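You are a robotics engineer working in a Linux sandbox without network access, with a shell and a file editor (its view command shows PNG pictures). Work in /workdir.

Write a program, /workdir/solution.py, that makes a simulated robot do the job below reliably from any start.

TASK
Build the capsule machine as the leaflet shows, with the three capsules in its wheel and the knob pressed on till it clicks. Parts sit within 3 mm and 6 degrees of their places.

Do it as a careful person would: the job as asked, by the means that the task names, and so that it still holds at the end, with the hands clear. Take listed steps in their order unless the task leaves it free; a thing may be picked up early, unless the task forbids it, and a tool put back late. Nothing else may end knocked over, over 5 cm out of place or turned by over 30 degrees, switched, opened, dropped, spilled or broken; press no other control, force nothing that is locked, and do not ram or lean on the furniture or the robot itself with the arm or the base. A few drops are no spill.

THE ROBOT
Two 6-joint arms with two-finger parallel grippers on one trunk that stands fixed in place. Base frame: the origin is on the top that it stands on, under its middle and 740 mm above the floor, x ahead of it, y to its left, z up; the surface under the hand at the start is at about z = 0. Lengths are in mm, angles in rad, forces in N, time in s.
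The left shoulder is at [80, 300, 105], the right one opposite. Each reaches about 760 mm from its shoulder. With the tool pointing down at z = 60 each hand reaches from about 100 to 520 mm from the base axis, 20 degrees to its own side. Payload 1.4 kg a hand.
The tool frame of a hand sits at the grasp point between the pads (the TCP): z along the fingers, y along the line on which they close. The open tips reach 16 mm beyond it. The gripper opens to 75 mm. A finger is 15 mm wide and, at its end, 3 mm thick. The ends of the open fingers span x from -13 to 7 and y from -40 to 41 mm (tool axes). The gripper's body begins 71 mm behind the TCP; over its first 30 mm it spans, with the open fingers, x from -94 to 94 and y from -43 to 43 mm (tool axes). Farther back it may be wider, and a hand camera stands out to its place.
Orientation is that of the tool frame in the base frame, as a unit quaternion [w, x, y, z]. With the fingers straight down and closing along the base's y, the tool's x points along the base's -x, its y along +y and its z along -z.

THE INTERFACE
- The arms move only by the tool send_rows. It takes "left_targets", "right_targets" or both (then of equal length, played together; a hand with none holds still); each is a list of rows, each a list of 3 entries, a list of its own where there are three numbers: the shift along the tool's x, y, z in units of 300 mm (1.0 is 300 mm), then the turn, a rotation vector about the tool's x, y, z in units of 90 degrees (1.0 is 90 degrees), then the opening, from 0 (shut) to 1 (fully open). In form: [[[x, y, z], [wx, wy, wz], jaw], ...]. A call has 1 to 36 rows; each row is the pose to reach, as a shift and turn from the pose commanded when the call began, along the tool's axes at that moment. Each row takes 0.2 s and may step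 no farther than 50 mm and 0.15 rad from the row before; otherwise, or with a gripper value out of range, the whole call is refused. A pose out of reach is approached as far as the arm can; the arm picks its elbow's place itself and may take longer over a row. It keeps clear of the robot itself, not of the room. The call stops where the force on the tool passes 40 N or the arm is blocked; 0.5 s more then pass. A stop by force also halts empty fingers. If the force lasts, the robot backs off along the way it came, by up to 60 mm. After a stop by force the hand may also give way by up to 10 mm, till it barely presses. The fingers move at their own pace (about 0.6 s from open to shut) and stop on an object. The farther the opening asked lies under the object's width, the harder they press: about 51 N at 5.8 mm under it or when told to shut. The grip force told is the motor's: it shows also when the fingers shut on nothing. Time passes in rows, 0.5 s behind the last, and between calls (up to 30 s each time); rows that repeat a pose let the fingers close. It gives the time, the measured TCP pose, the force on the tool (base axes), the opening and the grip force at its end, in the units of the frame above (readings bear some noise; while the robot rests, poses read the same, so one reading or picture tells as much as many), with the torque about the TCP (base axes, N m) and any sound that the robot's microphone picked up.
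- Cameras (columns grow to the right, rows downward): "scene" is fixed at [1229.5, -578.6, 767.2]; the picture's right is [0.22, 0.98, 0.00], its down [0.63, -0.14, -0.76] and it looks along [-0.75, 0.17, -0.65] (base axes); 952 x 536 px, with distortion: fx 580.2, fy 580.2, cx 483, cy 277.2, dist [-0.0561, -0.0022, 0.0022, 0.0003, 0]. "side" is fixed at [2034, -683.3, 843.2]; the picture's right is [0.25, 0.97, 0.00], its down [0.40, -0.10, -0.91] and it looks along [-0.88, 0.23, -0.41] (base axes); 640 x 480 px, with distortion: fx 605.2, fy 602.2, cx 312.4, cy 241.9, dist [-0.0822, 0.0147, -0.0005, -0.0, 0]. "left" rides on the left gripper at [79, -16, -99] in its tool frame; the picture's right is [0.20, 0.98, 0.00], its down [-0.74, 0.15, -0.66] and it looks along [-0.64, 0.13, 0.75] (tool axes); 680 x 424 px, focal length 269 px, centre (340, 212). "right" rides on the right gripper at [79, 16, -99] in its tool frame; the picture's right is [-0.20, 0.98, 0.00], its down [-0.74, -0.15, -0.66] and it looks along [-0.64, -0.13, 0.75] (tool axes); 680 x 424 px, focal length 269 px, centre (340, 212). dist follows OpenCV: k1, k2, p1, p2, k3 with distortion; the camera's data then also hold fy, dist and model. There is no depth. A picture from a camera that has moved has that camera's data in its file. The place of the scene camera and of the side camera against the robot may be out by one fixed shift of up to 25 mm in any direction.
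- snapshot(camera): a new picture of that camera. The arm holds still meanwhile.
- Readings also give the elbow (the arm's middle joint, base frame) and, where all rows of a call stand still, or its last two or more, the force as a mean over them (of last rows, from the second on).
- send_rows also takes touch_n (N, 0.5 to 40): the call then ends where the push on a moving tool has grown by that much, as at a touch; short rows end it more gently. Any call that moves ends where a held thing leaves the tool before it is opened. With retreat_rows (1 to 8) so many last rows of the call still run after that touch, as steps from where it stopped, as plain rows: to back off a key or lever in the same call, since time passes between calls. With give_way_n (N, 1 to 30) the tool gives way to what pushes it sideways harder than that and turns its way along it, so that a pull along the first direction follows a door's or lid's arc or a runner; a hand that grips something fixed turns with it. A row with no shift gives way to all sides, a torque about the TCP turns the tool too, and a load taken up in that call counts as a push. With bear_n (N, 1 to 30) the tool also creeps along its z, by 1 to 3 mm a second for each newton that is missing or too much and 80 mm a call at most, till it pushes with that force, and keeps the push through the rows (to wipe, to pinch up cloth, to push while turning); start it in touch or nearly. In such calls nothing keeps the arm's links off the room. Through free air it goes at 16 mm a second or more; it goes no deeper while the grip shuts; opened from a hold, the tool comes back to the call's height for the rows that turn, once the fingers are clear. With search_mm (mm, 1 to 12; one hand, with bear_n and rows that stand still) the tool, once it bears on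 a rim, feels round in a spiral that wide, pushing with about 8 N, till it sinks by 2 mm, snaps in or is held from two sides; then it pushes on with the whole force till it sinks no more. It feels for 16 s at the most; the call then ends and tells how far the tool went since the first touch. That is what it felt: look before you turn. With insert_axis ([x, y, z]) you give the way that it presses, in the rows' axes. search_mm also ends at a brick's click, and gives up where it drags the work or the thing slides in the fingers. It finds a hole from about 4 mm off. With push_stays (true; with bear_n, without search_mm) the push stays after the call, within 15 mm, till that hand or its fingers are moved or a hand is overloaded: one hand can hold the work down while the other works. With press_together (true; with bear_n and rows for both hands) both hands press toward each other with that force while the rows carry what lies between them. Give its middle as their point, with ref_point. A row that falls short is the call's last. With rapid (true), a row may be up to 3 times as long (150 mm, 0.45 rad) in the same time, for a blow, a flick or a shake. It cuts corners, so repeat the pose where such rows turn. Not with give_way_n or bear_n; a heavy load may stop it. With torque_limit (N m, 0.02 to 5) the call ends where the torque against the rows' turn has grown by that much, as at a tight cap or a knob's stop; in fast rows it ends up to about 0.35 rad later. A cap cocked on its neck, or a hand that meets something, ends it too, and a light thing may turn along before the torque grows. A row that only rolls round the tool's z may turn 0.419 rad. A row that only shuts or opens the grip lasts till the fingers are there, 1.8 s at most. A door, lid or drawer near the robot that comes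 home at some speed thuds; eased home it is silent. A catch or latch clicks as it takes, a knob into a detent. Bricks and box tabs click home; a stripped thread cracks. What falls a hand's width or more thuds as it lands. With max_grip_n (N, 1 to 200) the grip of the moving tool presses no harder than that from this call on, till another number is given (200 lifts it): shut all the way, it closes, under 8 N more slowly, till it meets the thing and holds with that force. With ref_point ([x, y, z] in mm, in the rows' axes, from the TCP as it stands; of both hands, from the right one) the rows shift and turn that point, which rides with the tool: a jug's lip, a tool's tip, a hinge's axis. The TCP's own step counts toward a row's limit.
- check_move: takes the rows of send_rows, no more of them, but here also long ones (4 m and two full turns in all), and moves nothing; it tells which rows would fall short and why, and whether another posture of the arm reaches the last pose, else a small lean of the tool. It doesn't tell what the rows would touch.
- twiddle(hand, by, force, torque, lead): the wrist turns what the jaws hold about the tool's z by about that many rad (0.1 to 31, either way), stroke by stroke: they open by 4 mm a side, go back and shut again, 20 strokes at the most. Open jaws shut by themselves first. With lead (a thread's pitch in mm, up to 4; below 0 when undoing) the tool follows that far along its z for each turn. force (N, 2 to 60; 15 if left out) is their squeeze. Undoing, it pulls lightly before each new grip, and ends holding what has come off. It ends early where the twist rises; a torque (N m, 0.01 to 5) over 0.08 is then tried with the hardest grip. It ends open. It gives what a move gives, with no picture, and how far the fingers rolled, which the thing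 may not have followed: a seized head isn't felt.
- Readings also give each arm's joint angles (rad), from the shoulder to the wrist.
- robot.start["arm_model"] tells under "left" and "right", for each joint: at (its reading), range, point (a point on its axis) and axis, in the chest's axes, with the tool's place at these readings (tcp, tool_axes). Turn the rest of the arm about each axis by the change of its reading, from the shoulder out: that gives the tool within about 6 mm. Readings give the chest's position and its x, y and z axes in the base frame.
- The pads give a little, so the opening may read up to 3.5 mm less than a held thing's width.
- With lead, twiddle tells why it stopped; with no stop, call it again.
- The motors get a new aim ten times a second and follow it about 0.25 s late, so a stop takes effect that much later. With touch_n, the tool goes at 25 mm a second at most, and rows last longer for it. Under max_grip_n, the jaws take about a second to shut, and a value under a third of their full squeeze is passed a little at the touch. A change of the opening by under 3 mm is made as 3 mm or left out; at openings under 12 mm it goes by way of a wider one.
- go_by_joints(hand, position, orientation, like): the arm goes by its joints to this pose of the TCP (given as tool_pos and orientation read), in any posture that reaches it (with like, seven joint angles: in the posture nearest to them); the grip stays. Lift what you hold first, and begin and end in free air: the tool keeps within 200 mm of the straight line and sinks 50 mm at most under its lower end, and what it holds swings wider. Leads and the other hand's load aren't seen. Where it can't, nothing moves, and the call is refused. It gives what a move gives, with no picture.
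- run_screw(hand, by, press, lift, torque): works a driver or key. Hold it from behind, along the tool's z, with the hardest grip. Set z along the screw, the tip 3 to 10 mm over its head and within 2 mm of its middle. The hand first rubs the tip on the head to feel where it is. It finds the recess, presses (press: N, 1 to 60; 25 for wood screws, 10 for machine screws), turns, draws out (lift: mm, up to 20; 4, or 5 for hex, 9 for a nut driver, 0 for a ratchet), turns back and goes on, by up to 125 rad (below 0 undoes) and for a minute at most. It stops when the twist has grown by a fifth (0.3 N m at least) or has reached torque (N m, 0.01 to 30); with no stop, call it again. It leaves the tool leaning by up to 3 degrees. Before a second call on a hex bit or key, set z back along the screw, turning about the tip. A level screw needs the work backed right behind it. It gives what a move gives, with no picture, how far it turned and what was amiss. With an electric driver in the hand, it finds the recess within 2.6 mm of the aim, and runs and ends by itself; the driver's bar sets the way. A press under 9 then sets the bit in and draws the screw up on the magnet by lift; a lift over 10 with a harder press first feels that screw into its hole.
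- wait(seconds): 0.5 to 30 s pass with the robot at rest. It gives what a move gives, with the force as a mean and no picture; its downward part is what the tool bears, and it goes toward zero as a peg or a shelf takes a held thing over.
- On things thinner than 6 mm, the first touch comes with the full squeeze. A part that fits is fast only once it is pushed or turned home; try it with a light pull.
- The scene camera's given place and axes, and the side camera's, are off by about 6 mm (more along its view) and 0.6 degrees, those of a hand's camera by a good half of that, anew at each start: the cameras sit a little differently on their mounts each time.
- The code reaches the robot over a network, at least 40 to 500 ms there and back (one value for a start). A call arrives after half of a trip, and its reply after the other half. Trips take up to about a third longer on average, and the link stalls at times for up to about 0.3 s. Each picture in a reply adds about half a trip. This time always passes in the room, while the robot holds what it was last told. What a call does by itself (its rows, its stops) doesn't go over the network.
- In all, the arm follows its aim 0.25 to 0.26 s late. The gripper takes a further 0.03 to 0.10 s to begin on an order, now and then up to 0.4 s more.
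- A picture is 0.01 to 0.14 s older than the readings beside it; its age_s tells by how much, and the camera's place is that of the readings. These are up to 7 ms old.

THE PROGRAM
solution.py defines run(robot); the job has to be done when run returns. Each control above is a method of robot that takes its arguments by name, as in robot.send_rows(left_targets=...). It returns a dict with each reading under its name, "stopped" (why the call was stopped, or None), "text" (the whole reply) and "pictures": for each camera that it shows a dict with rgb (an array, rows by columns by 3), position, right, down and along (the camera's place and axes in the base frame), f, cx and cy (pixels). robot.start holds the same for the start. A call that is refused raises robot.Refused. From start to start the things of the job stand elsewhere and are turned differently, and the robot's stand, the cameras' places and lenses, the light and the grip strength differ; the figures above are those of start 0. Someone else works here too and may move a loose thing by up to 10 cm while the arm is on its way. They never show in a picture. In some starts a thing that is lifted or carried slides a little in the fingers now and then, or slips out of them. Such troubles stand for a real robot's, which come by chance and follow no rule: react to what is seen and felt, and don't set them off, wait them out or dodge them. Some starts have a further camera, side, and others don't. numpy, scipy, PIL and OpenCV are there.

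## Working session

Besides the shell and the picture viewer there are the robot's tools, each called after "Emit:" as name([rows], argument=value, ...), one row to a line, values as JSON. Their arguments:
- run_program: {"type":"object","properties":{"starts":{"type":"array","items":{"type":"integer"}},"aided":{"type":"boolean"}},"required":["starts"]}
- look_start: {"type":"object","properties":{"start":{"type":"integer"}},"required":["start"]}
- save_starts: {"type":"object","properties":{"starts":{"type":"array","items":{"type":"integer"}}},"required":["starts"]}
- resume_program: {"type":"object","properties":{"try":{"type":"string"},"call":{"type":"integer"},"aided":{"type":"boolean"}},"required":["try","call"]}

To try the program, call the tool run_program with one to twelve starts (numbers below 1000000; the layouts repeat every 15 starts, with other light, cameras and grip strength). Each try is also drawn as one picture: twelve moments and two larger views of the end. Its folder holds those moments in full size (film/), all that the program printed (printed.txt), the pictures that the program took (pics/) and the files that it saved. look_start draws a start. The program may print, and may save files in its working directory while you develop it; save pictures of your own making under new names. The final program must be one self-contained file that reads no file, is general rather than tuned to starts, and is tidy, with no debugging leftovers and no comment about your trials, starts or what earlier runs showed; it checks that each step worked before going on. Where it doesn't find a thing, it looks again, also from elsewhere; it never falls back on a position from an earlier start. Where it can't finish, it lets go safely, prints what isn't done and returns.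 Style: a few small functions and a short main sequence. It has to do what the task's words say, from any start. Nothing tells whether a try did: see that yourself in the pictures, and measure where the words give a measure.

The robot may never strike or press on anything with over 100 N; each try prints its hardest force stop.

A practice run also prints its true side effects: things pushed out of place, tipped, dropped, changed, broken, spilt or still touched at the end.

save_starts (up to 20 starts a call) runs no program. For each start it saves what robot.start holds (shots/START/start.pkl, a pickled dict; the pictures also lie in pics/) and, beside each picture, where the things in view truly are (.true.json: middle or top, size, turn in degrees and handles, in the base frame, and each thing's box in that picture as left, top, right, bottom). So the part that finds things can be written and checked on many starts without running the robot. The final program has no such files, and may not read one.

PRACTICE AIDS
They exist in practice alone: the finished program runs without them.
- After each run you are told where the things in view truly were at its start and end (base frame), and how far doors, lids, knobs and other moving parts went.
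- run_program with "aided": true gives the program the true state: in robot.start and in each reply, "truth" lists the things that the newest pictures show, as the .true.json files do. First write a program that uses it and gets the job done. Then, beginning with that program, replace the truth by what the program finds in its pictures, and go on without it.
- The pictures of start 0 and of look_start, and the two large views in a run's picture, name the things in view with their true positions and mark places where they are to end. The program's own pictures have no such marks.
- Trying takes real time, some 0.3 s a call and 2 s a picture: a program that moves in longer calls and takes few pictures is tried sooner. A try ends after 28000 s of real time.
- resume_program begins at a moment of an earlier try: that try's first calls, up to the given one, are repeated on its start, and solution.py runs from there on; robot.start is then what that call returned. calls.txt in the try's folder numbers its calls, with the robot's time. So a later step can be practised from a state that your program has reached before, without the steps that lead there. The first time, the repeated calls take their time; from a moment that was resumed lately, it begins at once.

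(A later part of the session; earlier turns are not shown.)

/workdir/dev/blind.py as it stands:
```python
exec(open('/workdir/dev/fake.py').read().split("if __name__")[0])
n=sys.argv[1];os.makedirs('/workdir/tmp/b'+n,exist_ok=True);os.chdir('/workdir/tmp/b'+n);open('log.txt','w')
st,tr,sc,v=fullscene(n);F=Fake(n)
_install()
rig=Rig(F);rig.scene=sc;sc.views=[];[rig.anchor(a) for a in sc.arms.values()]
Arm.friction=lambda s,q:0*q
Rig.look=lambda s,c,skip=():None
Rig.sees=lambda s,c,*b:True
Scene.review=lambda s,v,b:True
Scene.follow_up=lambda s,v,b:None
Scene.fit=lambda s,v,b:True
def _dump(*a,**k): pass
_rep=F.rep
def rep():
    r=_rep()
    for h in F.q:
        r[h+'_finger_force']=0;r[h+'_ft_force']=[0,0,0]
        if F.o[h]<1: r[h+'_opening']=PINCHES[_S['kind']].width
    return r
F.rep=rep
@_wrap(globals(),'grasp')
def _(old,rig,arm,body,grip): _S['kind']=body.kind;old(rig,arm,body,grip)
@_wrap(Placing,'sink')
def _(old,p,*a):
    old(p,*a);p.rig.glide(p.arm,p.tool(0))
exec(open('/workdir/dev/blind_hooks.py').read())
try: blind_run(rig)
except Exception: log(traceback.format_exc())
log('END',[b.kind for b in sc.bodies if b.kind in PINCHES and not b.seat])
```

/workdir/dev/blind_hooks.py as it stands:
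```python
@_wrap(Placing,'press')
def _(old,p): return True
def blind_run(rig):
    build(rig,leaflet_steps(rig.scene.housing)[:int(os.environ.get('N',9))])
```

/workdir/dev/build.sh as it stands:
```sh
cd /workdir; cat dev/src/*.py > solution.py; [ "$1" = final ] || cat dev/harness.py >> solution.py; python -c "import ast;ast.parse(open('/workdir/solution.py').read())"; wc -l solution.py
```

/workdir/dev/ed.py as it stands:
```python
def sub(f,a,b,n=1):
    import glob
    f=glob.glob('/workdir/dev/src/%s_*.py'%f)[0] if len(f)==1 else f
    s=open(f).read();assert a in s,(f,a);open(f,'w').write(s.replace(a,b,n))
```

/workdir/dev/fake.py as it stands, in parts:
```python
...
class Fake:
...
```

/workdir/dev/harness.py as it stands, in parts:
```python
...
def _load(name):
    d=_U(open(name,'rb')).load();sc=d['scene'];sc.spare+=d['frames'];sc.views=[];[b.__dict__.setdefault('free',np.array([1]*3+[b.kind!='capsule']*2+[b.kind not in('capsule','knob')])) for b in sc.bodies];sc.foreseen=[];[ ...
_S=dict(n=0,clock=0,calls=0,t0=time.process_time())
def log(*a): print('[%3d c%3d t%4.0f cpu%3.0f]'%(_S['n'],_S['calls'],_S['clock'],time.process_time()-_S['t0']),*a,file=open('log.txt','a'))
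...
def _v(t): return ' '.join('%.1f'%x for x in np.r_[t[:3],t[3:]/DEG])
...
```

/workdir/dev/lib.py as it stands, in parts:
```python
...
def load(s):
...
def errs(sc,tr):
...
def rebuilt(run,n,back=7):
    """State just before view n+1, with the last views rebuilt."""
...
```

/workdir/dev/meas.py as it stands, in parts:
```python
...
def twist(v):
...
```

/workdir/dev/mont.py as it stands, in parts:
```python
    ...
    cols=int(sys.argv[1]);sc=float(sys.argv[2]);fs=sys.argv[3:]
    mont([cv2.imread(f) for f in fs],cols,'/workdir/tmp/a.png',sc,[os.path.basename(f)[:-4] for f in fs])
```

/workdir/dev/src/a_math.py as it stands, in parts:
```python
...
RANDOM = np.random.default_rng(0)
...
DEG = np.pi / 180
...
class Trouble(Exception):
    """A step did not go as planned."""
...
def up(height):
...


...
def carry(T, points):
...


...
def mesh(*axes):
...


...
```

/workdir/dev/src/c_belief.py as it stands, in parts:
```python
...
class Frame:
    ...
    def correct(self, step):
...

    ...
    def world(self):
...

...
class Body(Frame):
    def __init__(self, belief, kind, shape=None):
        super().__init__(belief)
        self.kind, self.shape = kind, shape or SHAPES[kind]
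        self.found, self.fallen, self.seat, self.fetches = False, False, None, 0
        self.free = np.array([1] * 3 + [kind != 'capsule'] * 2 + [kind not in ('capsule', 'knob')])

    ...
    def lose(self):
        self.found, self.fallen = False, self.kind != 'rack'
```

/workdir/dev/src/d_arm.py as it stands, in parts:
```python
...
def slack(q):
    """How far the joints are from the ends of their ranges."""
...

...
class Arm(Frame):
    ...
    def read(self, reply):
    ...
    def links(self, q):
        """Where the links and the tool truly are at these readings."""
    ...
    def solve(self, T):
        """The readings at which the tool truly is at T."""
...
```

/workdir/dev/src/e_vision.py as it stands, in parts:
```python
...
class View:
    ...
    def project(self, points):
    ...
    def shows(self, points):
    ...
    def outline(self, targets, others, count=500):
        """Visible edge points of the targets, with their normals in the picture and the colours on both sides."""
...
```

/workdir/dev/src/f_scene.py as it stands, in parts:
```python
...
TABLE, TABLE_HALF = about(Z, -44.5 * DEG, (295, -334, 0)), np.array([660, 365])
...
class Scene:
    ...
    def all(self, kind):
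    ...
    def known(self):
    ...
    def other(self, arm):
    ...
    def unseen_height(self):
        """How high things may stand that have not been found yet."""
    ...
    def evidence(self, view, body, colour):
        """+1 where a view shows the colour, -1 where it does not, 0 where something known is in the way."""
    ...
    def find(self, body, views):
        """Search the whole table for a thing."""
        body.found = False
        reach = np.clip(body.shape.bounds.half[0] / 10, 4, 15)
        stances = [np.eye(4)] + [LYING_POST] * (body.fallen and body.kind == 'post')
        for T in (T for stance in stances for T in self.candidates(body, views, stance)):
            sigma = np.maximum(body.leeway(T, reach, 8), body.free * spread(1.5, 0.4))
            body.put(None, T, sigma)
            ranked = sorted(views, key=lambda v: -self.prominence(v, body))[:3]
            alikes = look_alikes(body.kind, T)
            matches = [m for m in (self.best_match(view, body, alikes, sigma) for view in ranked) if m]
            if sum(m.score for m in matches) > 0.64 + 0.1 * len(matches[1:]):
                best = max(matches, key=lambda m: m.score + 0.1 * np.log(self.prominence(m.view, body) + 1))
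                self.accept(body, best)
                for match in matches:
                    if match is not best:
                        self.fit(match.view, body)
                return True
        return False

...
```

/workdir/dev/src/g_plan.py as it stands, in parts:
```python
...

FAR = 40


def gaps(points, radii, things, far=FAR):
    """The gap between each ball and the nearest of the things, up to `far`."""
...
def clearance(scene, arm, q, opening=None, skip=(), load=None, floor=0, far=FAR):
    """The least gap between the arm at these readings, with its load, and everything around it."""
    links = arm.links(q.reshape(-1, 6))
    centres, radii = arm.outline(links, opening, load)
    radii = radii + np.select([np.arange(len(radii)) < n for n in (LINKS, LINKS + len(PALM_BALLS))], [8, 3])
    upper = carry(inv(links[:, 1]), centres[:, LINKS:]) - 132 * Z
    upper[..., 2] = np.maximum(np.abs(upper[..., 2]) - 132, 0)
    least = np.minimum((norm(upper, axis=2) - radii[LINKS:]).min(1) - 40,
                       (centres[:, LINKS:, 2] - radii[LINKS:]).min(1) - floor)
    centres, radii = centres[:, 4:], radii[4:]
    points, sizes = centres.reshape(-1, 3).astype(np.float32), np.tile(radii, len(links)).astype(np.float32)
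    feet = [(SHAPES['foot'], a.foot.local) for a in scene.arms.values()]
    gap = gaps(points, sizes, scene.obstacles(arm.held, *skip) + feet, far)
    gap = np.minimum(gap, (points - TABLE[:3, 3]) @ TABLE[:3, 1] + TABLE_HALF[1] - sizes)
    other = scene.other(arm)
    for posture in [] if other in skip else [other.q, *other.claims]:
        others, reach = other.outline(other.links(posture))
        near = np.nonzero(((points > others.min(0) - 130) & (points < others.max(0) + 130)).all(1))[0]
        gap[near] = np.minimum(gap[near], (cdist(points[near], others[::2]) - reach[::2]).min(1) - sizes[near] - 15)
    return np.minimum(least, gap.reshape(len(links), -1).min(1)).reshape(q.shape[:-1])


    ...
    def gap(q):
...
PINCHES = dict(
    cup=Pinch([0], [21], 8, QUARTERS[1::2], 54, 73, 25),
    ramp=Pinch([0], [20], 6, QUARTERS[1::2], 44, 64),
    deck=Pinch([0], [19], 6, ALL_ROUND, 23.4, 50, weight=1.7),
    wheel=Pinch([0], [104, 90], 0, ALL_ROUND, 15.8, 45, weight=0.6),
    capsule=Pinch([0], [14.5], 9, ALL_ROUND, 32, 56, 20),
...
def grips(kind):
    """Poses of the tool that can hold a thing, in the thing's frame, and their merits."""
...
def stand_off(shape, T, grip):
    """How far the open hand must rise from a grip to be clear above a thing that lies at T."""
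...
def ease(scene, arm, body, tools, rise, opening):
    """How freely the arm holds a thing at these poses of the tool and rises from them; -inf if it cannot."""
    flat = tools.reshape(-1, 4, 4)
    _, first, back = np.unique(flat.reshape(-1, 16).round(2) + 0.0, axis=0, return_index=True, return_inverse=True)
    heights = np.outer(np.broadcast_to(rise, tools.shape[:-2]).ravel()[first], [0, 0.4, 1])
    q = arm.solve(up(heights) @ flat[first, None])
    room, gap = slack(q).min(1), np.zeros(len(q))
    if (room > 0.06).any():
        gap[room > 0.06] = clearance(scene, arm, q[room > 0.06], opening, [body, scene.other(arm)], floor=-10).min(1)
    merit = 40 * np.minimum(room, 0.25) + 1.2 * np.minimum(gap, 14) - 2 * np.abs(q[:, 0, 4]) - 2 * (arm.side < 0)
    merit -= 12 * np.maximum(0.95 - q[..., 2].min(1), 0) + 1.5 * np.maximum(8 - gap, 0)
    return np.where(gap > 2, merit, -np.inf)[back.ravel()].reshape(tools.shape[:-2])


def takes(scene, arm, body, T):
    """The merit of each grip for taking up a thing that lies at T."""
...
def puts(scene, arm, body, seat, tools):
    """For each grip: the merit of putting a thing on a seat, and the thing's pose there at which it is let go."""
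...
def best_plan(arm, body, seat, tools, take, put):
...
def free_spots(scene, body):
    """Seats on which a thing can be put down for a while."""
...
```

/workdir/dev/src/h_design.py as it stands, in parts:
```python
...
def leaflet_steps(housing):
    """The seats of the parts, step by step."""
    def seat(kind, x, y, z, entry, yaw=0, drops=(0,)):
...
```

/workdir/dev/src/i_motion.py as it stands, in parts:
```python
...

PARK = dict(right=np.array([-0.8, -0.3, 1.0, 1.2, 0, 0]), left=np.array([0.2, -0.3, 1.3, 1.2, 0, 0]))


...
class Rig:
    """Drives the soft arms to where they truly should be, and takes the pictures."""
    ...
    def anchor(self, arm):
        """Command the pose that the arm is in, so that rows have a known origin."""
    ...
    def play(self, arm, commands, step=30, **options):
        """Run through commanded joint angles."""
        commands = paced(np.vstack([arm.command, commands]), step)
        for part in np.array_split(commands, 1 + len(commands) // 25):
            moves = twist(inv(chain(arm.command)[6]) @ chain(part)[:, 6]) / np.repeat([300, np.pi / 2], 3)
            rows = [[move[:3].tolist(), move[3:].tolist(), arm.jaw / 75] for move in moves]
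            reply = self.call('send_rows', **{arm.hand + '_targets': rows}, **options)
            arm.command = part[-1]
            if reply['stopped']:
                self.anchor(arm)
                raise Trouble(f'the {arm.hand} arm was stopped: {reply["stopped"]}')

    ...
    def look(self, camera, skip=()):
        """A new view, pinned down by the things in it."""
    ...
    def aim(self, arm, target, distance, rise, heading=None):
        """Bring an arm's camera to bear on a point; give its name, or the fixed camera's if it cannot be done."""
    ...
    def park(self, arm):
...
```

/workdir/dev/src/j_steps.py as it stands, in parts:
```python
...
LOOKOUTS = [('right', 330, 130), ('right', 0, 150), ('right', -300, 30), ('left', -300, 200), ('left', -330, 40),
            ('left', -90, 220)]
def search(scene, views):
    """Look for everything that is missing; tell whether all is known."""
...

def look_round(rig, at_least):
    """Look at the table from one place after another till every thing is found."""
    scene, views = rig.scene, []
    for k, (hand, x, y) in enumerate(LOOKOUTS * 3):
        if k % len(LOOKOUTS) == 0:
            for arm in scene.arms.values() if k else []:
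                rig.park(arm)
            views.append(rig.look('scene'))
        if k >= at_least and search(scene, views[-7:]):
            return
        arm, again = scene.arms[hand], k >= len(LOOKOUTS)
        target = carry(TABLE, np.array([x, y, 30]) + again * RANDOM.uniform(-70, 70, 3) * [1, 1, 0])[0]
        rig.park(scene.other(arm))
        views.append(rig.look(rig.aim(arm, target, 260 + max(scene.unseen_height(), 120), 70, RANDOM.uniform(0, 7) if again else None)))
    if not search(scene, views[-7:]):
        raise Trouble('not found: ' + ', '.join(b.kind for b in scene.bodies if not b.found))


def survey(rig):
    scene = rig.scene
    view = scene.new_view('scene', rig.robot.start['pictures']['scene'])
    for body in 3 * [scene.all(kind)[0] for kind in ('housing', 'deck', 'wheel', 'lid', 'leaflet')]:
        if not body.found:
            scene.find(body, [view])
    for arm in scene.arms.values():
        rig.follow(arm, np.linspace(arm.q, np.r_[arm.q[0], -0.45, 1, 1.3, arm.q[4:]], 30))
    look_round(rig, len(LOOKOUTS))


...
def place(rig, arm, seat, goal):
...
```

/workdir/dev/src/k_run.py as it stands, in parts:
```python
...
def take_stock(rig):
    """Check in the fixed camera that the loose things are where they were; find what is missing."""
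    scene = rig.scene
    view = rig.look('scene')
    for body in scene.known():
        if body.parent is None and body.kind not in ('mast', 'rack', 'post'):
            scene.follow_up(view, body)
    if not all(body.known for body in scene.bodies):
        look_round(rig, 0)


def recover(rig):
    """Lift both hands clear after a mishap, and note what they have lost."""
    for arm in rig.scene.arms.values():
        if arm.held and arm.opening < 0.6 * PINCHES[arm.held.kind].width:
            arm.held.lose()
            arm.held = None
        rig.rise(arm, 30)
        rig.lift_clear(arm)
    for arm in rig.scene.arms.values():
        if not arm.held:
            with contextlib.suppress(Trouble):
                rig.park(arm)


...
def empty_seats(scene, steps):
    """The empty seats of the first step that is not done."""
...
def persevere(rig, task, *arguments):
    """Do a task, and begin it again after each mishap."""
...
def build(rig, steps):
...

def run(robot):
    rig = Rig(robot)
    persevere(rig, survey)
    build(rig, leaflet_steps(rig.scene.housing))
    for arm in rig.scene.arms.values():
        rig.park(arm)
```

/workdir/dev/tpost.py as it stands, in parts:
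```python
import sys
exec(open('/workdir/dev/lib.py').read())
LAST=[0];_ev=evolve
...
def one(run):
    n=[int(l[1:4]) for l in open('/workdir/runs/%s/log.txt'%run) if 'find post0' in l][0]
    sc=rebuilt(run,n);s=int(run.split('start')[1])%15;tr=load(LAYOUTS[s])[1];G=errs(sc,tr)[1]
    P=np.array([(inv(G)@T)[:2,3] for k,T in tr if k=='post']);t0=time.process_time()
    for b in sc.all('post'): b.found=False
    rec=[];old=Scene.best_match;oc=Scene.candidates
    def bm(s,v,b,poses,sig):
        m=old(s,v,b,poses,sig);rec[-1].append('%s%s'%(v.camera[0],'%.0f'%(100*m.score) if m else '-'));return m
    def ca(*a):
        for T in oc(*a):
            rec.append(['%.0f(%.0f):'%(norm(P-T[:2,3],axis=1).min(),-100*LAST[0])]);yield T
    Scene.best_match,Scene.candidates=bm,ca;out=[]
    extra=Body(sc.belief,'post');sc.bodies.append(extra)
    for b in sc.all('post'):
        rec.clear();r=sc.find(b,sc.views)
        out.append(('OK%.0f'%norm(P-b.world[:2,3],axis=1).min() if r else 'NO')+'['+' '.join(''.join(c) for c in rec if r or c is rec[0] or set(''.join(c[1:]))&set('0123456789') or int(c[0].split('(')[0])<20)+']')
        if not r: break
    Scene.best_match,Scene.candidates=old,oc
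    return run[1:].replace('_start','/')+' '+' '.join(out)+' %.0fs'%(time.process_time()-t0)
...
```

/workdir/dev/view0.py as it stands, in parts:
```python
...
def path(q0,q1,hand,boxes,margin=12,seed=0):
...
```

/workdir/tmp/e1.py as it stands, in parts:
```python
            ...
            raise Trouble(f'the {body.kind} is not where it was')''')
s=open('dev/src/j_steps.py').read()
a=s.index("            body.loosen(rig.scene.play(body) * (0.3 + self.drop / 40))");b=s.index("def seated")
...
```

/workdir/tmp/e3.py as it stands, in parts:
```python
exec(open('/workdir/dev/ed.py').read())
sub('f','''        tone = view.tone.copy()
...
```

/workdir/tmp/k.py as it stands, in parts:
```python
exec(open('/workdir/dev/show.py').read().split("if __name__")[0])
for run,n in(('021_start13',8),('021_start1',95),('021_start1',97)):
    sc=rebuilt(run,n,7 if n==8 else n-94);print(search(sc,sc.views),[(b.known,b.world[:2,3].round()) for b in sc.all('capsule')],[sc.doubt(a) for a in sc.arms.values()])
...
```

```bash
cd /workdir && cat > tmp/p1.py <<'EOF'
exec(open('/workdir/dev/lib.py').read())
rows=[]
for run in ['021_start1','025_start31','025_start44']:
    n=[int(l[1:4]) for l in open('/workdir/runs/%s/log.txt'%run) if 'find post0' in l][0]
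    sc=rebuilt(run,n);tr=load(int(run.split('start')[1])%15)[1];G=errs(sc,tr)[1]
    P=np.array([(inv(G)@T)[:2,3] for k,T in tr if k=='post'])
    for b in sc.all('post'): b.found=False
    for b in sc.all('post')[:3]: sc.find(b,sc.views)
    b=sc.all('post')[3];K=np.array([x.world[:2,3] for x in sc.all('post')[:3]]);p=P[cdist(P,K).min(1).argmax()];print(run,p,end=' ')
    ims=[]
    for v in sc.views:
        loc=carry(inv(v.frame.world),np.array([[*p,84],[*p,42],[*p,0]]));px=v.project(loc)
        if not v.shows(loc)[0]: continue
        e=sc.evidence(v,b,'ivory');x,y=px[0].round().astype(int)
        cr=lambda a:cv2.resize(cv2.getRectSubPix(a,(70,60),(float(x),float(y))),None,fx=2,fy=2,interpolation=0)
        ims.append(np.hstack([cr(v.rgb[...,::-1].copy()),cr(np.dstack([((e+1)*127).astype(np.uint8)]*3))]));print(v.n,v.camera,norm(loc[0]).round(),end='; ')
    rows.append(np.hstack((ims+[0*ims[0]]*5)[:4]));print()
cv2.imwrite('tmp/a.png',np.vstack(rows))
EOF
python tmp/p1.py
```

```text
021_start1 [ -17.69 -126.18] 2 scene 2125.0; 
025_start31 [ -14.25 -122.57] 9 scene 1432.0; 
025_start44 [  55.01 -170.12] 5 scene 1249.0; 9 scene 1249.0; 
```

View /workdir/tmp/a.png

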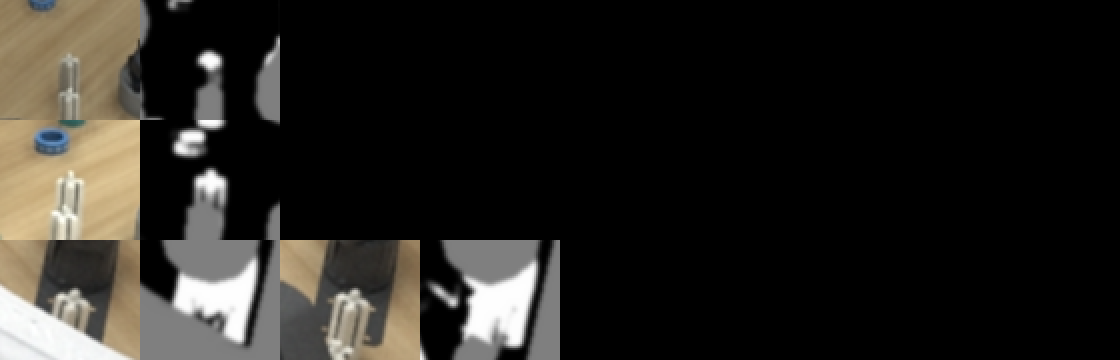

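```bash
cd /workdir && cat > tmp/e4.py <<'EOF'
exec(open('/workdir/dev/ed.py').read())
sub('f',"if sum(m.score for m in matches) > 0.64 + 0.1 * len(matches[1:]):","if sum(m.score - 0.45 for m in matches) > (0.3 if body.kind == 'post' else 0.19):")
sub('c','''        self.found, self.fallen = False, self.kind != 'rack'
''','''        self.found, self.fallen, self.lost_at = False, self.kind != 'rack', self.world[:3, 3] * [1, 1, 0]
''')
sub('c','''        self.found, self.fallen, self.seat, self.fetches = False, False, None, 0
''','''        self.found, self.fallen, self.lost_at, self.seat, self.fetches = False, False, None, None, 0
''')
sub('dev/harness.py',"b.__dict__.setdefault('fallen',False)","b.__dict__.setdefault('fallen',False),b.__dict__.setdefault('lost_at',None)")
s=open('dev/src/j_steps.py').read()
a=s.index("def look_round");b=s.index("def survey")
s=s[:a]+'''def blind_spot(views):
    """The place among the parts that the hands' cameras have seen least of."""
    spots = carry(TABLE, mesh(np.arange(-460, 500, 40), np.arange(-140, 320, 40), [60]))
    seen = sum((v.shows(carry(inv(v.frame.world), spots)) for v in views if v.camera != 'scene'), RANDOM.random(len(spots)))
    return spots[((cdist(spots, spots) < 110) @ 0.2 ** seen).argmax()]


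def lookouts(scene):
    """Hands and points to look at: where things were lost, the whole table, then what was seen least."""
    def hand(target, turn):
        return 'left' if turn % 2 and norm(target - scene.arms['left'].foot.local[:3, 3]) < 550 else 'right'

    lost = [body.lost_at for body in scene.bodies if not body.found and body.lost_at is not None]
    yield from [(hand(target, k), target) for target in lost for k in range(3)]
    yield from [(side, carry(TABLE, np.array([x, y, 30]))[0]) for side, x, y in LOOKOUTS]
    for k in range(10):
        target = blind_spot(scene.views)
        yield hand(target, k), target


def look_round(rig, at_least):
    """Look at the table from one place after another till every thing is found."""
    scene, views = rig.scene, []
    for k, (hand, target) in enumerate(lookouts(scene)):
        if k % len(LOOKOUTS) == 0:
            for arm in scene.arms.values() if k else []:
                rig.park(arm)
            views.append(rig.look('scene'))
        if k >= at_least and search(scene, views[-7:]):
            return
        arm, heading = scene.arms[hand], None if k < at_least else RANDOM.uniform(0, 7)
        rig.park(scene.other(arm))
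        views.append(rig.look(rig.aim(arm, target, 260 + max(scene.unseen_height(), 120), 70, heading)))
    if not search(scene, views[-7:]):
        raise Trouble('not found: ' + ', '.join(b.kind for b in scene.bodies if not b.found))


'''+s[b:]
open('dev/src/j_steps.py','w').write(s)
sub('k',"look_round(rig, 0)","look_round(rig, 1)")
s=open('dev/src/k_run.py').read()
s=s[:s.index("def run(robot)")]+'''def let_go(rig, arm):
    """Set down whatever a hand still holds, and withdraw it."""
    if arm.held:
        grip = inv(arm.held.local)[None]
        plans = [best_plan(arm, arm.held, spot, grip, np.zeros(1), puts(rig.scene, arm, arm.held, spot, grip))
                 for spot in free_spots(rig.scene, arm.held)]
        plan = max(plans, key=lambda p: p.merit, default=None)
        if plan is None or not np.isfinite(plan.merit):
            raise Trouble(f'no place to set the {arm.held.kind} down')
        place(rig, arm, plan.seat, plan.goal)
    rig.park(arm)


def run(robot):
    rig = Rig(robot)
    steps = leaflet_steps(rig.scene.housing)
    try:
        persevere(rig, survey)
        build(rig, steps)
    except Trouble as trouble:
        print('Stopped:', trouble)
    for arm in rig.scene.arms.values():
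        try:
            persevere(rig, let_go, arm)
        except Trouble as trouble:
            print(f'The {arm.hand} hand is not clear:', trouble)
    missing = [seat.kind for step in steps for seat in empty_seats(rig.scene, [step])]
    print('Not in place: ' + ', '.join(missing) if missing else 'The capsule machine is built.')
'''
open('dev/src/k_run.py','w').write(s)
EOF
python tmp/e4.py; bash dev/build.sh; cat dev/bl.sh; sed -n 1,200p dev/src/d_arm.py | sed -n 95,176p
```

```text
2042 solution.py
cd /workdir; for n in "$@"; do echo $n; done | xargs -P2 -I{} timeout 270 python dev/blind.py {}
for n in "$@"; do echo "== $n"; grep -h "RAKEPLAN\|TROUBLE\|END\|Error${P:+\|$P}" tmp/b$n/log.txt | grep -v "no place to look"| sed -E 's/^\[[^]]*cpu *([0-9]+)\]//; s/ +/ /g' | cut -c1-110| uniq | head -12; done
        self.way, self.sag, self.extra = np.zeros((3, 6))
        self.band = np.array([0.3, 0.15, 0.85, 0.8, 0.55, 0.5]) * DEG

    def read(self, reply):
        angles, s = reply[self.hand + '_joint angles'], self.side
        q = np.array([s * angles[0], angles[1], angles[3], angles[4], s * (angles[5] - np.pi / 2), s * angles[6]])
        self.forget(np.exp(-np.abs(q - self.q) / 0.25 - norm(q - self.q) / 1.5))
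        self.q, self.load = q, weight_torques(q)
        self.opening, self.force = reply[self.hand + '_opening'], np.array(reply[self.hand + '_ft_force'])
        self.correct(np.zeros(18))
        for finger, side in zip(self.fingers, (1, -1)):
            finger.parent, finger.local = self.tool, pose(side * self.opening / 2 * Y)

    def forget(self, keep):
        rows, cov = slice(self.slot.stop - 6, self.slot.stop), self.belief.cov
        self.errors[2] *= keep
        cov[rows] *= np.reshape(keep, (-1, 1))
        cov[:, rows] *= keep
        cov[rows, rows] += np.diag((1 - keep ** 2) * JOINT_DOUBT[2] ** 2)

    def error(self, load):
        return self.errors[0] + self.errors[1] * load + self.errors[2]

    def correct(self, step):
        self.errors += step.reshape(3, 6)
        self.link_poses = chain(self.q + self.error(self.load))
        self.local = self.link_poses[6]

    def basis(self):
        links = inv(self.local) @ self.link_poses[:6]
        axes = np.einsum('jik,jk->ji', links[:, :3, :3], JOINT_AXES)
        J = np.c_[np.cross(links[:, :3, 3], axes), axes].T
        return np.c_[J, J * self.load, J]

    def friction(self, q):
        """How far each joint's command must lead to move it."""
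        return self.band + np.abs(weight_torques(q)) * [0, 0.135 * DEG, 0, 0, 0, 0]

    def commands(self, path, push):
        """Commands that take the joints along a path, in spite of sag, friction, the load and a downward push."""
        at, commands = self.q, []
        caution = 0.25 * (np.abs(path[-1] - at).max() < 0.06)
        for q, friction in zip(path, self.friction(path)):
            moves = np.abs(q - at) > DEAD_BAND
            way = np.where(moves, np.sign(q - at), self.way)
            self.extra = np.where(way == self.way, self.extra, -caution * way * friction)
            self.way, at = way, np.where(moves, q, at)
            commands.append(q + self.sag + way * friction + self.extra)
        links = chain(path)
        point = (links[:, 6] @ (self.held.local if self.held else np.eye(4)))[:, :3, 3]
        force = np.multiply.outer((PINCHES[self.held.kind].weight if self.held else 0) - push, Z)
        return np.clip(commands + joint_torques(links, point, force) / STIFFNESS, LOW - 0.03, HIGH + 0.05)

    def learn(self, start, goal):
        """Draw the lesson from how far a free move has missed its goal."""
        miss = np.clip(goal - self.q, -1.5 * DEG, 1.5 * DEG)
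        moved = np.abs(self.q - start) > DEAD_BAND / 2
        lasting = 0.15 * moved * (self.extra + miss)
        self.extra += miss - 2 * lasting + 0.12 * self.way * self.friction(goal) * ~moved * (miss * self.way > DEAD_BAND)
        self.sag = np.clip(self.sag + lasting, -2 * DEG, 2 * DEG)
        self.band = np.clip(self.band + lasting * self.way, -0.3 * DEG, 2 * DEG)

    def links(self, q):
        """Where the links and the tool truly are at these readings."""
        links = self.foot.local @ chain(q + self.error(weight_torques(q)))
        links[..., 6, :, :] = links[..., 6, :, :] @ self.tool.local
        return links

    def solve(self, T):
        """The readings at which the tool truly is at T."""
        q = chain_angles(inv(self.foot.local) @ T @ inv(self.tool.local))
        return np.where(q[..., 2:3] > 0.25, q - self.error(weight_torques(q - self.errors[0])), -9)

    def outline(self, links=None, opening=None, load=None):
        """Balls (centres, radii) that cover the links, the hand and its load, in this order."""
        links = self.links(self.q) if links is None else links
        hand = hand_balls(self.opening if opening is None else opening, self.side)
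        if load:
            hand = np.vstack([hand, np.pad(carry(load.local, load.shape.skin), ((0, 0), (0, 1)))])
        sets = LINK_BALLS + [hand]
        centres = [carry(links[..., j, :, :], part[:, :3]) for j, part in zip((0, 1, 2, 3, 4, 6), sets)]
        return np.concatenate(centres, -2), np.vstack(sets)[:, 3]
```

```bash
cd /workdir && awk '/PLAN /{for(i=1;i<=NF;i++) if($i=="PLAN") k=$(i+1); sub(/[0-9]/,"",k)} /RAKEPLAN/{k="wheel"} /GRASP/{o=$(NF-1); if(!(k in lo)||o<lo[k]) lo[k]=o; if(o>hi[k]) hi[k]=o} END{for(k in lo) printf "%s %s..%s; ",k,lo[k],hi[k]; print ""}' runs/02[25]*/log.txt; grep -n -A2 "meet the other" runs/025*/log.txt | sed -E 's/^runs.025_start//; s/log.txt//; s/ t *[0-9]+ cpu *[0-9]+//; s/hand out of reach, approached as far as the arm can//' | cut -c1-200; cat dev/near.py; sed -n 1,12p dev/src/d_arm.py; grep -n "LINK_BALLS\|PALM_BALLS" -A3 dev/src/d_arm.py | sed -n 1,14p
```

```text
capsule 28.6..31.2; ramp 43.1..43.5; wheel 14.0..15.2; lid 30.2..31.2; deck 22.9..23.2; knob 38.4..38.8; cup 53.2..53.6; post 21.2..21.6; pane 3.1..3.7; 
31/:2305:[319 c1155]    said ['left : row 18 (row 18: the arm would meet the other arm; short by 4.0 mm and 0.035 rad)']
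31/-2306-[319 c1155]    move l 228 to [ 165. -231.  124.] miss [ 4.1 -3.3 12.9] [ 0.7 -0.6 -1.2 -0.4  1.5  3. ] F [1. 0. 1.] open 22.4
31/-2307-[320 c1156] view left
--
31/:2312:[320 c1157]    said ['left : row 2 (row 2: the arm would meet the other arm; short by 13.0 mm and 0.017 rad)']
31/-2313-[320 c1158] TROUBLE the left arm is held up
31/:2314:[320 c1159]    said ['right : row 2 (row 2: the arm would meet the other arm; short by 4.0 mm and 0.0 rad)']
31/-2315-[320 c1159]    move r 30 to [ 247. -480.  477.] miss [ -0.9   1.  -25. ] [ -0.1 -11.3  23.1 -12.3  -0.1  -0.4] F [ 1.  0. -2.] open 14.1
31/:2316:[320 c1160]    said ['left : row 1 (row 1: the arm would meet the other arm; short by 5.0 mm and 0.017 rad)']
31/-2317-[320 c1160]    move l 30 to [ 171. -234.  167.] miss [ -0.  -0. -30.] [-0.  -1.3  9.  -7.7 -0.  -0. ] F [ 0.  0. -1.] open 22.4
31/-2318-[320 c1163] TROUBLE the left arm is held up
import os,sys,glob;sys.path.insert(0,'/workdir/dev')
exec(open('/workdir/dev/lib.py').read())
run=sys.argv[1]
P=np.loadtxt('/workdir/runs/%s/plays.txt'%run)
for call in map(int,sys.argv[2:]):
    c=max(int(f.split('/c')[-1][:-4]) for f in glob.glob('/workdir/runs/%s/c*.pkl'%run) if int(f.split('/c')[-1][:-4])<=call)
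    sc=_load('/workdir/runs/%s/c%03d.pkl'%(run,c))['scene']
    for a in sc.arms.values():
        r=P[(P[:,0]<=call)&(P[:,1]==a.side)]
        if len(r): a.q=r[-1,15:21]*DEG;a.load=weight_torques(a.q);a.correct(np.zeros(18))
    arm=sc.arms['right' if P[P[:,0]<=call][-1,1]>0 else 'left']
    C,R=arm.outline(None,50);out=[]
    for b in sc.known():
        g=gaps(C.astype(np.float32),R,[(b.shape,b.world)]);
        for lo,hi,nm in((3,LINKS,'link'),(LINKS,LINKS+len(PALM_BALLS),'palm'),(LINKS+len(PALM_BALLS),999,'fing')):
            k=lo+g[lo:hi].argmin()
            if g[k]<25: out.append('%s %s%d %.0f @%s'%(_name(sc,b),nm,k,g[k],carry(inv(arm.tool.world),C[k][None])[0].round()))
    O,S=sc.other(arm).outline();d=cdist(C,O)-R[:,None]-S
    print(call,arm.hand,(arm.q/DEG).round(),'other %.0f'%d.min(),np.unravel_index(d.argmin(),d.shape)[0],'|','; '.join(out))
    if os.environ.get('V'):
        print(np.c_[C,R][8:LINKS].round().astype(int).tolist());print([(_name(sc,b),b.world[:2,3].round().astype(int).tolist()) for b in sc.known() if b.parent is None])


# ---------------------------------------------------------------- the arms

LOW = np.array([-2.583, -1.536, 0.52, -1.536, -1.536, -2.059])
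HIGH = np.array([2.583, 2.059, 3.054, 1.48, 1.536, 2.059])
JOINT_AXES = np.array([Z, Y, Y, Y, X, Z])
JOINT_SHIFTS = np.array([(0, 0, 0), (20, 0, 0), (0, 0, 264), (-60, 0, 245), (0, 0, 74), (0, 0, 0)])
TO_TCP = pose((44, 0, 166.2))
MASSES = [(1.24, (0, 0, 132)), (0.85, (-30, 0, 122)), (0.46, (0, 0, 37)), (0.35, (0, 0, 10)), (0.6, (5, 0, 65))]
STIFFNESS = np.array([80, 80, 80, 10, 10, 10]) * 1000.0
JOINT_DOUBT = np.array([[1.7] * 6, [0, 0.15, 0.15, 1, 1, 1], [0.2, 0.15, 0.15, 0.3, 0.3, 0.4]]) * DEG
62:LINK_BALLS = [
63-    balls((0, 0, -60), (10, 0, 0), 45, 2),
64-    np.vstack([balls((0, 0, 50), (0, 0, 210), 36, 5), balls((0, -15, 264), (0, 15, 264), 42, 2)]),
65-    np.vstack([balls((-55, 0, 35), (-60, 0, 200), 34, 5), balls((-60, -12, 245), (-60, 12, 245), 38, 2)]),
--
68:PALM_BALLS = np.vstack([np.c_[mesh(np.linspace(-82, 2, 5), (-32, -11, 11, 32), [-85]), np.full(20, 17)],
69-                        balls((-10, 0, -132), (60, 11, -108), 9, 6), balls((81, 15, -102), (81, 15, -102), 17, 1)])
70-FINGER_BALLS = np.vstack([balls((x0 - t, t, z), (x1 + t, t, z), t, n) for x0, x1, z, t, n in (
71-    (6.5, -6, 14, 1.6, 3), (7.5, -11, 6, 2, 3), (9, -17, -2, 2.5, 4), (10, -25, -12, 3, 4), (11, -32, -23, 4.5, 4),
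--
73:LINKS = sum(map(len, LINK_BALLS))
74-
75-
76-def hand_balls(opening, side):
```

```bash
cd /workdir && python dev/near.py 025_start31 1155 1157 | cut -c1-80; grep -l "meet the other" runs/02*/log.txt; grep -h "meet the other" runs/022*/log.txt | cut -c1-40 | head -3; grep -H "PLAN.*left" runs/02[25]*/log.txt | sed -E 's/^runs.0//; s/.log.txt:\[[^]]*\]//; s/grip.*to/to/' | cut -c1-75 | head -12
```

```text
1155 left [-85.  36.  62.  40. -32. -35.] other -11 16 | 
1157 left [-85.  36.  62.  40. -32. -35.] other -11 16 | 
runs/022_start34/log.txt
runs/025_start31/log.txt
[327 c1220 t2057 cpu136]    said ['left 
[328 c1222 t2059 cpu136]    said ['left 
[328 c1223 t2060 cpu136]    said ['left 
22_start34 PLAN cup left merit 34 tilt 48 to table 184.9 131.7 0.0 0.0 0.0 
22_start34 PLAN pane3 left merit 31 tilt 48 to rack 0.0 -75.0 10.0 0.0 0.0 
22_start34 PLAN pane2 left merit 25 tilt 40 to rack 0.0 -75.0 10.0 0.0 0.0 
22_start34 PLAN pane3 left merit 30 tilt 48 to rack 0.0 -75.0 10.0 0.0 0.0 
22_start34 PLAN pane3 left merit 30 tilt 48 to rack 0.0 -75.0 10.0 0.0 0.0 
25_start31 PLAN pane0 left merit 40 tilt 40 to rack 0.0 -75.0 10.0 0.0 0.0 
25_start31 PLAN pane3 left merit 40 tilt 48 to rack 0.0 -75.0 10.0 0.0 0.0 
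25_start31 PLAN pane3 left merit 40 tilt 40 to rack 0.0 -75.0 10.0 0.0 0.0 
25_start31 PLAN pane3 left merit 41 tilt 41 to rack 0.0 -75.0 10.0 0.0 0.0 
25_start34 PLAN cup left merit 35 tilt 48 to table 220.8 61.3 0.0 -0.0 -0.0
```

```bash
cd /workdir && cat > tmp/e5.py <<'EOF'
exec(open('/workdir/dev/ed.py').read())
park='''PARK = dict(right=np.array([-0.8, -0.3, 1.0, 1.2, 0, 0]), left=np.array([0.2, -0.3, 1.3, 1.2, 0, 0]))
'''
sub('i',park+'\n\n','')
sub('g','FAR = 40\n','FAR = 40\n'+park)
sub('g',"for posture in [] if other in skip","for posture in [PARK[other.hand]] if other in skip")
sub('g','"""The least gap between the arm at these readings, with its load, and everything around it."""','"""The least gap between the arm at these readings, with its load, and all else; a skipped arm counts as parked."""')
sub('i','''            if reply['stopped']:
                self.anchor(arm)
''','''            if arm.held and ('left the tool' in reply['text'] or arm.opening < 0.4 * PINCHES[arm.held.kind].width):
                arm.held.lose()
                arm.held = None
                self.anchor(arm)
                raise Trouble(f'the {arm.hand} hand has lost its load')
            if reply['stopped'] or 'out of reach' in reply['text']:
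                self.anchor(arm)
            if reply['stopped']:
''')
sub('k','''        if arm.held and arm.opening < 0.6 * PINCHES[arm.held.kind].width:
            arm.held.lose()
            arm.held = None
''','')
sub('k',', and note what they have lost','')
EOF
python tmp/e5.py; bash dev/build.sh; bash dev/bl.sh 2 5 2>&1 | tail -20; df -h /workdir | tail -1; du -sh runs
```

```text
2043 solution.py
== 2
 RAKEPLAN capsule1 r 754 merit 99 tilt 88 z 104 from [ 735. -588.] to [ 453. -538.] r 480
 RAKEPLAN capsule1 r 754 merit 82 tilt 88 z 101 from [ 735. -588.] to [ 453. -538.] r 480
 RAKEPLAN capsule2 r 711 merit 62 tilt 88 z 101 from [ 764. -364.] to [ 528. -389.] r 480
 RAKEPLAN capsule0 r 671 merit 78 tilt 88 z 101 from [ 724. -527.] to [ 577. -516.] r 530
 END []
== 5
 RAKEPLAN capsule1 r 720 merit 91 tilt 88 z 104 from [ 771. -520.] to [ 506. -477.] r 455
 RAKEPLAN capsule1 r 720 merit 75 tilt 88 z 101 from [ 771. -520.] to [ 506. -477.] r 455
 TROUBLE no clear way for the right arm
 TROUBLE no grip brings the pane to its place
 END ['lid', 'knob', 'pane']
/dev/vda        252G  7.2G   74G   9% /
5.5G	runs
```

```bash
cd /workdir && grep -h "PLAN pane\|TROUBLE" tmp/b5/log.txt | sed -E 's/^\[[^]]*\]//' | cut -c1-130 | tail -8; cat dev/blind.py
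```

```text
 PLAN pane1 right merit 35 tilt 32 grip [-20.   0.  66.] to housing 0.0 68.0 80.0 0.0 0.0 0.0
 PLAN pane2 right merit 31 tilt 24 grip [20.  0. 42.] to housing -68.0 0.0 94.0 -0.0 -0.0 -90.0
 TROUBLE no grip brings the pane to its place
 TROUBLE no grip brings the pane to its place
 TROUBLE no grip brings the pane to its place
 TROUBLE no grip brings the pane to its place
 TROUBLE no grip brings the pane to its place
 TROUBLE no grip brings the pane to its place
exec(open('/workdir/dev/fake.py').read().split("if __name__")[0])
n=sys.argv[1];os.makedirs('/workdir/tmp/b'+n,exist_ok=True);os.chdir('/workdir/tmp/b'+n);open('log.txt','w')
st,tr,sc,v=fullscene(n);F=Fake(n)
_install()
rig=Rig(F);rig.scene=sc;sc.views=[];[rig.anchor(a) for a in sc.arms.values()]
Arm.friction=lambda s,q:0*q
Rig.look=lambda s,c,skip=():None
Rig.sees=lambda s,c,*b:True
Scene.review=lambda s,v,b:True
Scene.follow_up=lambda s,v,b:None
Scene.fit=lambda s,v,b:True
def _dump(*a,**k): pass
_rep=F.rep
def rep():
    r=_rep()
    for h in F.q:
        r[h+'_finger_force']=0;r[h+'_ft_force']=[0,0,0]
        if F.o[h]<1: r[h+'_opening']=PINCHES[_S['kind']].width
    return r
F.rep=rep
@_wrap(globals(),'grasp')
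def _(old,rig,arm,body,grip): _S['kind']=body.kind;old(rig,arm,body,grip)
@_wrap(Placing,'sink')
def _(old,p,*a):
    old(p,*a);p.rig.glide(p.arm,p.tool(0))
exec(open('/workdir/dev/blind_hooks.py').read())
try: blind_run(rig)
except Exception: log(traceback.format_exc())
log('END',[b.kind for b in sc.bodies if b.kind in PINCHES and not b.seat])
```

```bash
cd /workdir && cat > tmp/p2.py <<'EOF'
exec(open('/workdir/dev/lib.py').read())
f=max(glob.glob('tmp/b5/c*.pkl'),key=os.path.getmtime);sc=_load(f)['scene'];steps=leaflet_steps(sc.housing)
b=[p for p in sc.all('pane') if not p.seat][0];tools=grips('pane')[0]
print(_v(twist(sc.housing.world)),'rack',_v(twist(sc.rack.world)),b.local[:3,3],[p.local[:2,3].round() for p in sc.all('pane')])
for park in (PARK['left'].copy(),np.array([1.5,-0.3,1.3,1.2,0,0])*[-1,1,1,1,1,1]):
  PARK['left']=park
  for a in sc.arms.values():
    print(a.hand,'take %.0f'%takes(sc,a,b,b.world).max(),[round(puts(sc,a,b,s,tools)[0].max(),0) for s in steps[6]], a.links(PARK[a.hand])[6][:3,3].round())
EOF
python tmp/p2.py
```

```text
Traceback (most recent call last):
  File "/workdir/tmp/p2.py", line 2, in <module>
    f=max(glob.glob('tmp/b5/c*.pkl'),key=os.path.getmtime);sc=_load(f)['scene'];steps=leaflet_steps(sc.housing)
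ValueError: max() iterable argument is empty
```

```bash
cd /workdir && python - <<'EOF'
exec(open('/workdir/dev/ed.py').read())
sub('dev/blind.py',"def _dump(*a,**k): pass","_d0=_dump\ndef _dump(*a,**k): pass")
sub('dev/blind.py',"log('END'","_d0('c0.pkl',sc)\nlog('END'")
EOF
python dev/blind.py 5; python tmp/p2.py
```

```text
386.5 -263.1 0.0 0.0 0.0 128.9 rack 185.7 -160.5 0.0 0.0 0.0 137.0 [ 0. 75. 10.] [array([  0., -68.]), array([ 0., 68.]), array([-68.,   0.]), array([ 0., 75.])]
right take -inf [np.float64(4.0), np.float64(26.0), np.float64(8.0), np.float64(8.0)] [ 246. -491.  465.]
left take -inf [np.float64(1.0), np.float64(-inf), np.float64(-0.0), np.float64(-inf)] [338. 356. 363.]
right take -inf [np.float64(4.0), np.float64(26.0), np.float64(8.0), np.float64(8.0)] [ 246. -491.  465.]
left take -inf [np.float64(1.0), np.float64(-inf), np.float64(-0.0), np.float64(-inf)] [ 80.  17. 363.]
```

```bash
cd /workdir && cat >> tmp/p2.py <<'EOF'
for a in sc.arms.values():
    T=b.world@tools;h=np.outer(stand_off(b.shape,b.world,tools),[0,.4,1]);q=a.solve(up(h)@T[:,None]);room=slack(q).min(1)
    ok=np.nonzero(room>0.0)[0];g=clearance(sc,a,q[ok],22,[b,sc.other(a)],floor=-10).min(1)
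    print(a.hand,len(ok))
    for k in np.argsort(-g)[:6]:
        i=ok[k];C,R=a.outline(a.links(q[i,0]),22);O,S=sc.other(a).outline(sc.other(a).links(PARK[sc.other(a).hand]));d=cdist(C,O)-R[:,None]-S
        ob=min((gaps(C[4:].astype(np.float32),R[4:],[(x.shape,x.world)]).min(),x.kind) for x in sc.known() if x is not b)
        print('  gap %.0f room %.2f'%(g[k],room[i]),tools[i][:3,3].round(),tools[i][:3,2].round(1),(q[i,0]/DEG).round(),'other %.0f'%d.min(),np.unravel_index(d.argmin(),d.shape)[0],'%.0f %s'%ob)
EOF
python tmp/p2.py | tail -14
```

```text
right 67
  gap 29 room 0.05 [40.  0. 66.] [ 0.  0. -1.] [ 85. -29. 137.  72.  -0. -52.] other 99 18 40 capsule
  gap 26 room 0.06 [40.  0. 66.] [ 0.1  0.  -1. ] [ 77. -34. 139.  72.  -7. -60.] other 106 16 40 capsule
  gap 26 room 0.01 [20.  0. 66.] [-0.1  0.  -1. ] [ 86. -27. 138.  74.   6. -51.] other 101 18 40 capsule
  gap 24 room 0.02 [20.  0. 66.] [ 0.  0. -1.] [ 78. -32. 139.  74.  -0. -59.] other 110 16 40 capsule
  gap 23 room 0.05 [40.  0. 54.] [ 0.  0. -1.] [ 85. -29. 140.  69.  -0. -52.] other 105 18 30 rack
  gap 23 room 0.01 [-20.   0.  66.] [-0.  0. -1.] [ 19. -33. 139.  74.  -0.  62.] other 225 47 29 post
left 100
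  gap -8 room 0.30 [-40.   0.  66.] [-0.6  0.  -0.8] [-84.  44.  60.  44. -25. -34.] other 9 16 38 mast
  gap -10 room 0.04 [-20.   0.  66.] [-0.5  0.  -0.8] [-84.  47.  51.  56. -20. -36.] other 11 16 39 mast
  gap -12 room 0.04 [-20.   0.  54.] [-0.5  0.  -0.8] [-84.  47.  54.  53. -20. -36.] other 10 16 30 rack
  gap -12 room 0.30 [-40.   0.  54.] [-0.6  0.  -0.8] [-84.  44.  62.  41. -25. -34.] other 9 16 31 rack
  gap -14 room 0.78 [ 0.  0. 66.] [-0.9  0.  -0.4] [-93.  27. 102.  -2. -43. -27.] other 30 16 -6 mast
  gap -16 room 0.04 [-20.   0.  42.] [-0.5  0.  -0.8] [-84.  47.  57.  51. -20. -36.] other 7 16 18 rack
```

```bash
cd /workdir && sed -i 's/np.argsort(-g)\[:6\]/np.argsort(-room[ok])[:7]/' tmp/p2.py && python tmp/p2.py | tail -16 | head -8; grep -n "def slack" -A4 dev/src/d_arm.py; python - <<'EOF'
import pickle
st=pickle.load(open('/workdir/shots/0/start.pkl','rb'));m=st['arm_model']['right']
print([j['range'] for j in (m['joints'] if 'joints' in m else m)])
EOF
```

```text
right 67
  gap 13 room 0.06 [40.  0. 42.] [ 0.1  0.  -1. ] [ 77. -34. 144.  66.  -7. -60.] other 123 16 18 rack
  gap 26 room 0.06 [40.  0. 66.] [ 0.1  0.  -1. ] [ 77. -34. 139.  72.  -7. -60.] other 106 16 40 capsule
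  gap 19 room 0.06 [40.  0. 54.] [ 0.1  0.  -1. ] [ 77. -34. 141.  69.  -7. -60.] other 114 16 30 rack
  gap 2 room 0.06 [40.  0. 30.] [ 0.1  0.  -1. ] [ 77. -33. 146.  63.  -7. -60.] other 133 16 6 rack
  gap 15 room 0.05 [40.  0. 54.] [ 0.3  0.  -1. ] [ 66. -37. 142.  70. -15. -70.] other 134 16 30 rack
  gap 9 room 0.05 [40.  0. 42.] [ 0.3  0.  -1. ] [ 66. -37. 145.  67. -15. -70.] other 142 16 18 rack
  gap 2 room 0.05 [40.  0. 30.] [ 0.3  0.  -1. ] [ 66. -37. 148.  64. -15. -70.] other 150 16 6 rack
53:def slack(q):
54-    """How far the joints are from the ends of their ranges."""
55-    return np.minimum(q - LOW, HIGH - q).min(-1)
56-
57-Traceback (most recent call last):
  File "<stdin>", line 3, in <module>
TypeError: string indices must be integers, not 'str'
```

```bash
cd /workdir && python - <<'EOF'
exec(open('/workdir/dev/ed.py').read())
sub('g','''    if (room > 0.06).any():
        gap[room > 0.06] = clearance(scene, arm, q[room > 0.06], opening''','''    able = (room > -0.04) & (slack(q[:, 0]) > 0.05)
    if able.any():
        gap[able] = clearance(scene, arm, q[able], opening''')
sub('g',"+ 1.5 * np.maximum(8 - gap, 0)","+ 1.5 * np.maximum(8 - gap, 0) + 150 * np.maximum(0.08 - room, 0)")
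sub('dev/blind.py',"Arm.friction=","_r=np.random.default_rng(int(n)+100*int(os.environ.get('E',0)))\nfor a in sc.arms.values() if 'E' in os.environ else []: a.errors[0]=_r.normal(0,1.5*DEG,6);a.correct(np.zeros(18))\nArm.friction=")
EOF
sed -i 's/timeout 270/timeout 500/' dev/bl.sh; E=1 bash dev/bl.sh 0 1 2 33 4 5 6 7 8 9 10 11 12 13 14 2>&1 | grep -v "RAKEPLAN.*merit" | tr '\n' ' '
```

```text
== 0  END [] == 1  TROUBLE no clear way for the right arm  END [] == 2  END [] == 33  TROUBLE no clear way for the right arm  END [] == 4  END [] == 5  TROUBLE no clear way for the right arm  END [] == 6  END [] == 7  END [] == 8  END [] == 9  TROUBLE no clear way for the right arm  END ['lid', 'knob', 'post', 'post', 'post', 'post', 'pane', 'pane', 'pane', 'pane'] == 10  END [] == 11  END [] == 12  TROUBLE no clear way for the right arm  END [] == 13  RAKEPLAN capsule2 r 771 None  RAKEPLAN capsule2 r 771 None  RAKEPLAN capsule2 r 771 None  END [] == 14  END [] 
```

```bash
cd /workdir && grep -h "PLAN \|TROUBLE" tmp/b9/log.txt | sed -E 's/^\[[^]]*\]//' | cut -c1-110 | sed -n '4,12p'; cat > tmp/p2.py <<'EOF'
exec(open('/workdir/dev/lib.py').read())
sc=_load('tmp/b9/c0.pkl')['scene'];steps=leaflet_steps(sc.housing)
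b=[p for p in sc.all('capsule') if not p.seat][0];tools=grips('capsule')[0]
print(_v(twist(sc.housing.world)),[p.local[:2,3].round() for p in sc.all('capsule')])
for a in sc.arms.values():
    print(a.hand,'take %.0f'%takes(sc,a,b,b.world).max(),['%.0f'%puts(sc,a,b,s,tools)[0].max() for s in steps[4]],a.errors[0]/DEG)
EOF
python tmp/p2.py
```

```text
 PLAN ramp right merit 24 tilt 8 grip [-0. -1. 26.] to table 363.2 -43.5 0.0 -0.0 -0.0 -150.0
 PLAN ramp right merit 33 tilt 24 grip [ 0.  2. 25.] to housing 0.0 -45.0 10.0 0.0 0.0 0.0
 PLAN deck right merit 53 tilt 16 grip [ 1.  1. 25.] to housing 0.0 0.0 72.0 0.0 0.0 0.0
 RAKEPLAN capsule2 r 707 merit 83 tilt 88 z 104 from [ 734. -390.] to [ 524. -414.] r 505
 RAKEPLAN capsule2 r 707 merit 64 tilt 88 z 102 from [ 734. -390.] to [ 524. -414.] r 505
 RAKEPLAN capsule1 r 690 merit 75 tilt 88 z 102 from [ 756. -495.] to [ 603. -527.] r 555
 PLAN wheel right merit 43 tilt 88 grip [  0.   0. 102.] to table 562.4 -589.8 0.0 0.0 0.0 90.0
 PLAN wheel right merit 51 tilt 48 grip [  0.   0. 104.] to housing 0.0 0.0 80.0 0.0 0.0 0.0
 PLAN capsule2 right merit 26 tilt 16 grip [ 2. -1. 23.] to housing -34.0 0.0 120.0 0.0 0.0 30.0Traceback (most recent call last):
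  File "/workdir/tmp/p2.py", line 3, in <module>
    b=[p for p in sc.all('capsule') if not p.seat][0];tools=grips('capsule')[0]
      ~~~~~~~~~~~~~~~~~~~~~~~~~~~~~~~~~~~~~~~~~~~~^^^
IndexError: list index out of range
```

```bash
cd /workdir && grep -h "PLAN \|TROUBLE" tmp/b9/log.txt | sed -E 's/^\[[^]]*\]//' | cut -c1-110 | sed -n '15,20p'; cat > tmp/p2.py <<'EOF'
exec(open('/workdir/dev/lib.py').read())
sc=_load('tmp/b9/c0.pkl')['scene'];steps=leaflet_steps(sc.housing)
b=sc.all('post')[0];tools=grips('post')[0]
print(_v(twist(sc.housing.world)))
for a in sc.arms.values():
    print(a.hand,[('%.0f'%takes(sc,a,b,b.world).max(),b.world[:2,3].round().tolist()) for b in sc.all('post')],['%.0f'%puts(sc,a,b,s,tools)[0].max() for s in steps[5]],a.errors[0]/DEG)
EOF
python tmp/p2.py
```

```text
 PLAN post1 right merit 24 tilt 16 grip [ 0.  2. 42.] to housing 68.0 68.0 80.0 -0.0 -0.0 -90.0
 TROUBLE no clear way for the right arm
 TROUBLE no clear way for the right arm
 PLAN post1 right merit 32 tilt 16 grip [-0.  3. 41.] to housing 68.0 68.0 80.0 -0.0 -0.0 -90.0
 TROUBLE no clear way for the right arm
 TROUBLE no clear way for the right arm
286.0 -311.5 0.0 0.0 0.0 133.0
right [('26', [130.0, -20.0]), ('24', [170.0, 80.0]), ('24', [17.0, -81.0]), ('26', [99.0, 34.0])] ['26', '26', '4', '27'] [ 1.27  1.67 -0.03 -1.94  1.12  0.61]
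left [('25', [130.0, -20.0]), ('23', [170.0, 80.0]), ('-0', [17.0, -81.0]), ('25', [99.0, 34.0])] ['-inf', '24', '-inf', '-inf'] [-0.35 -0.08 -0.34  0.46  0.35 -1.32]
```

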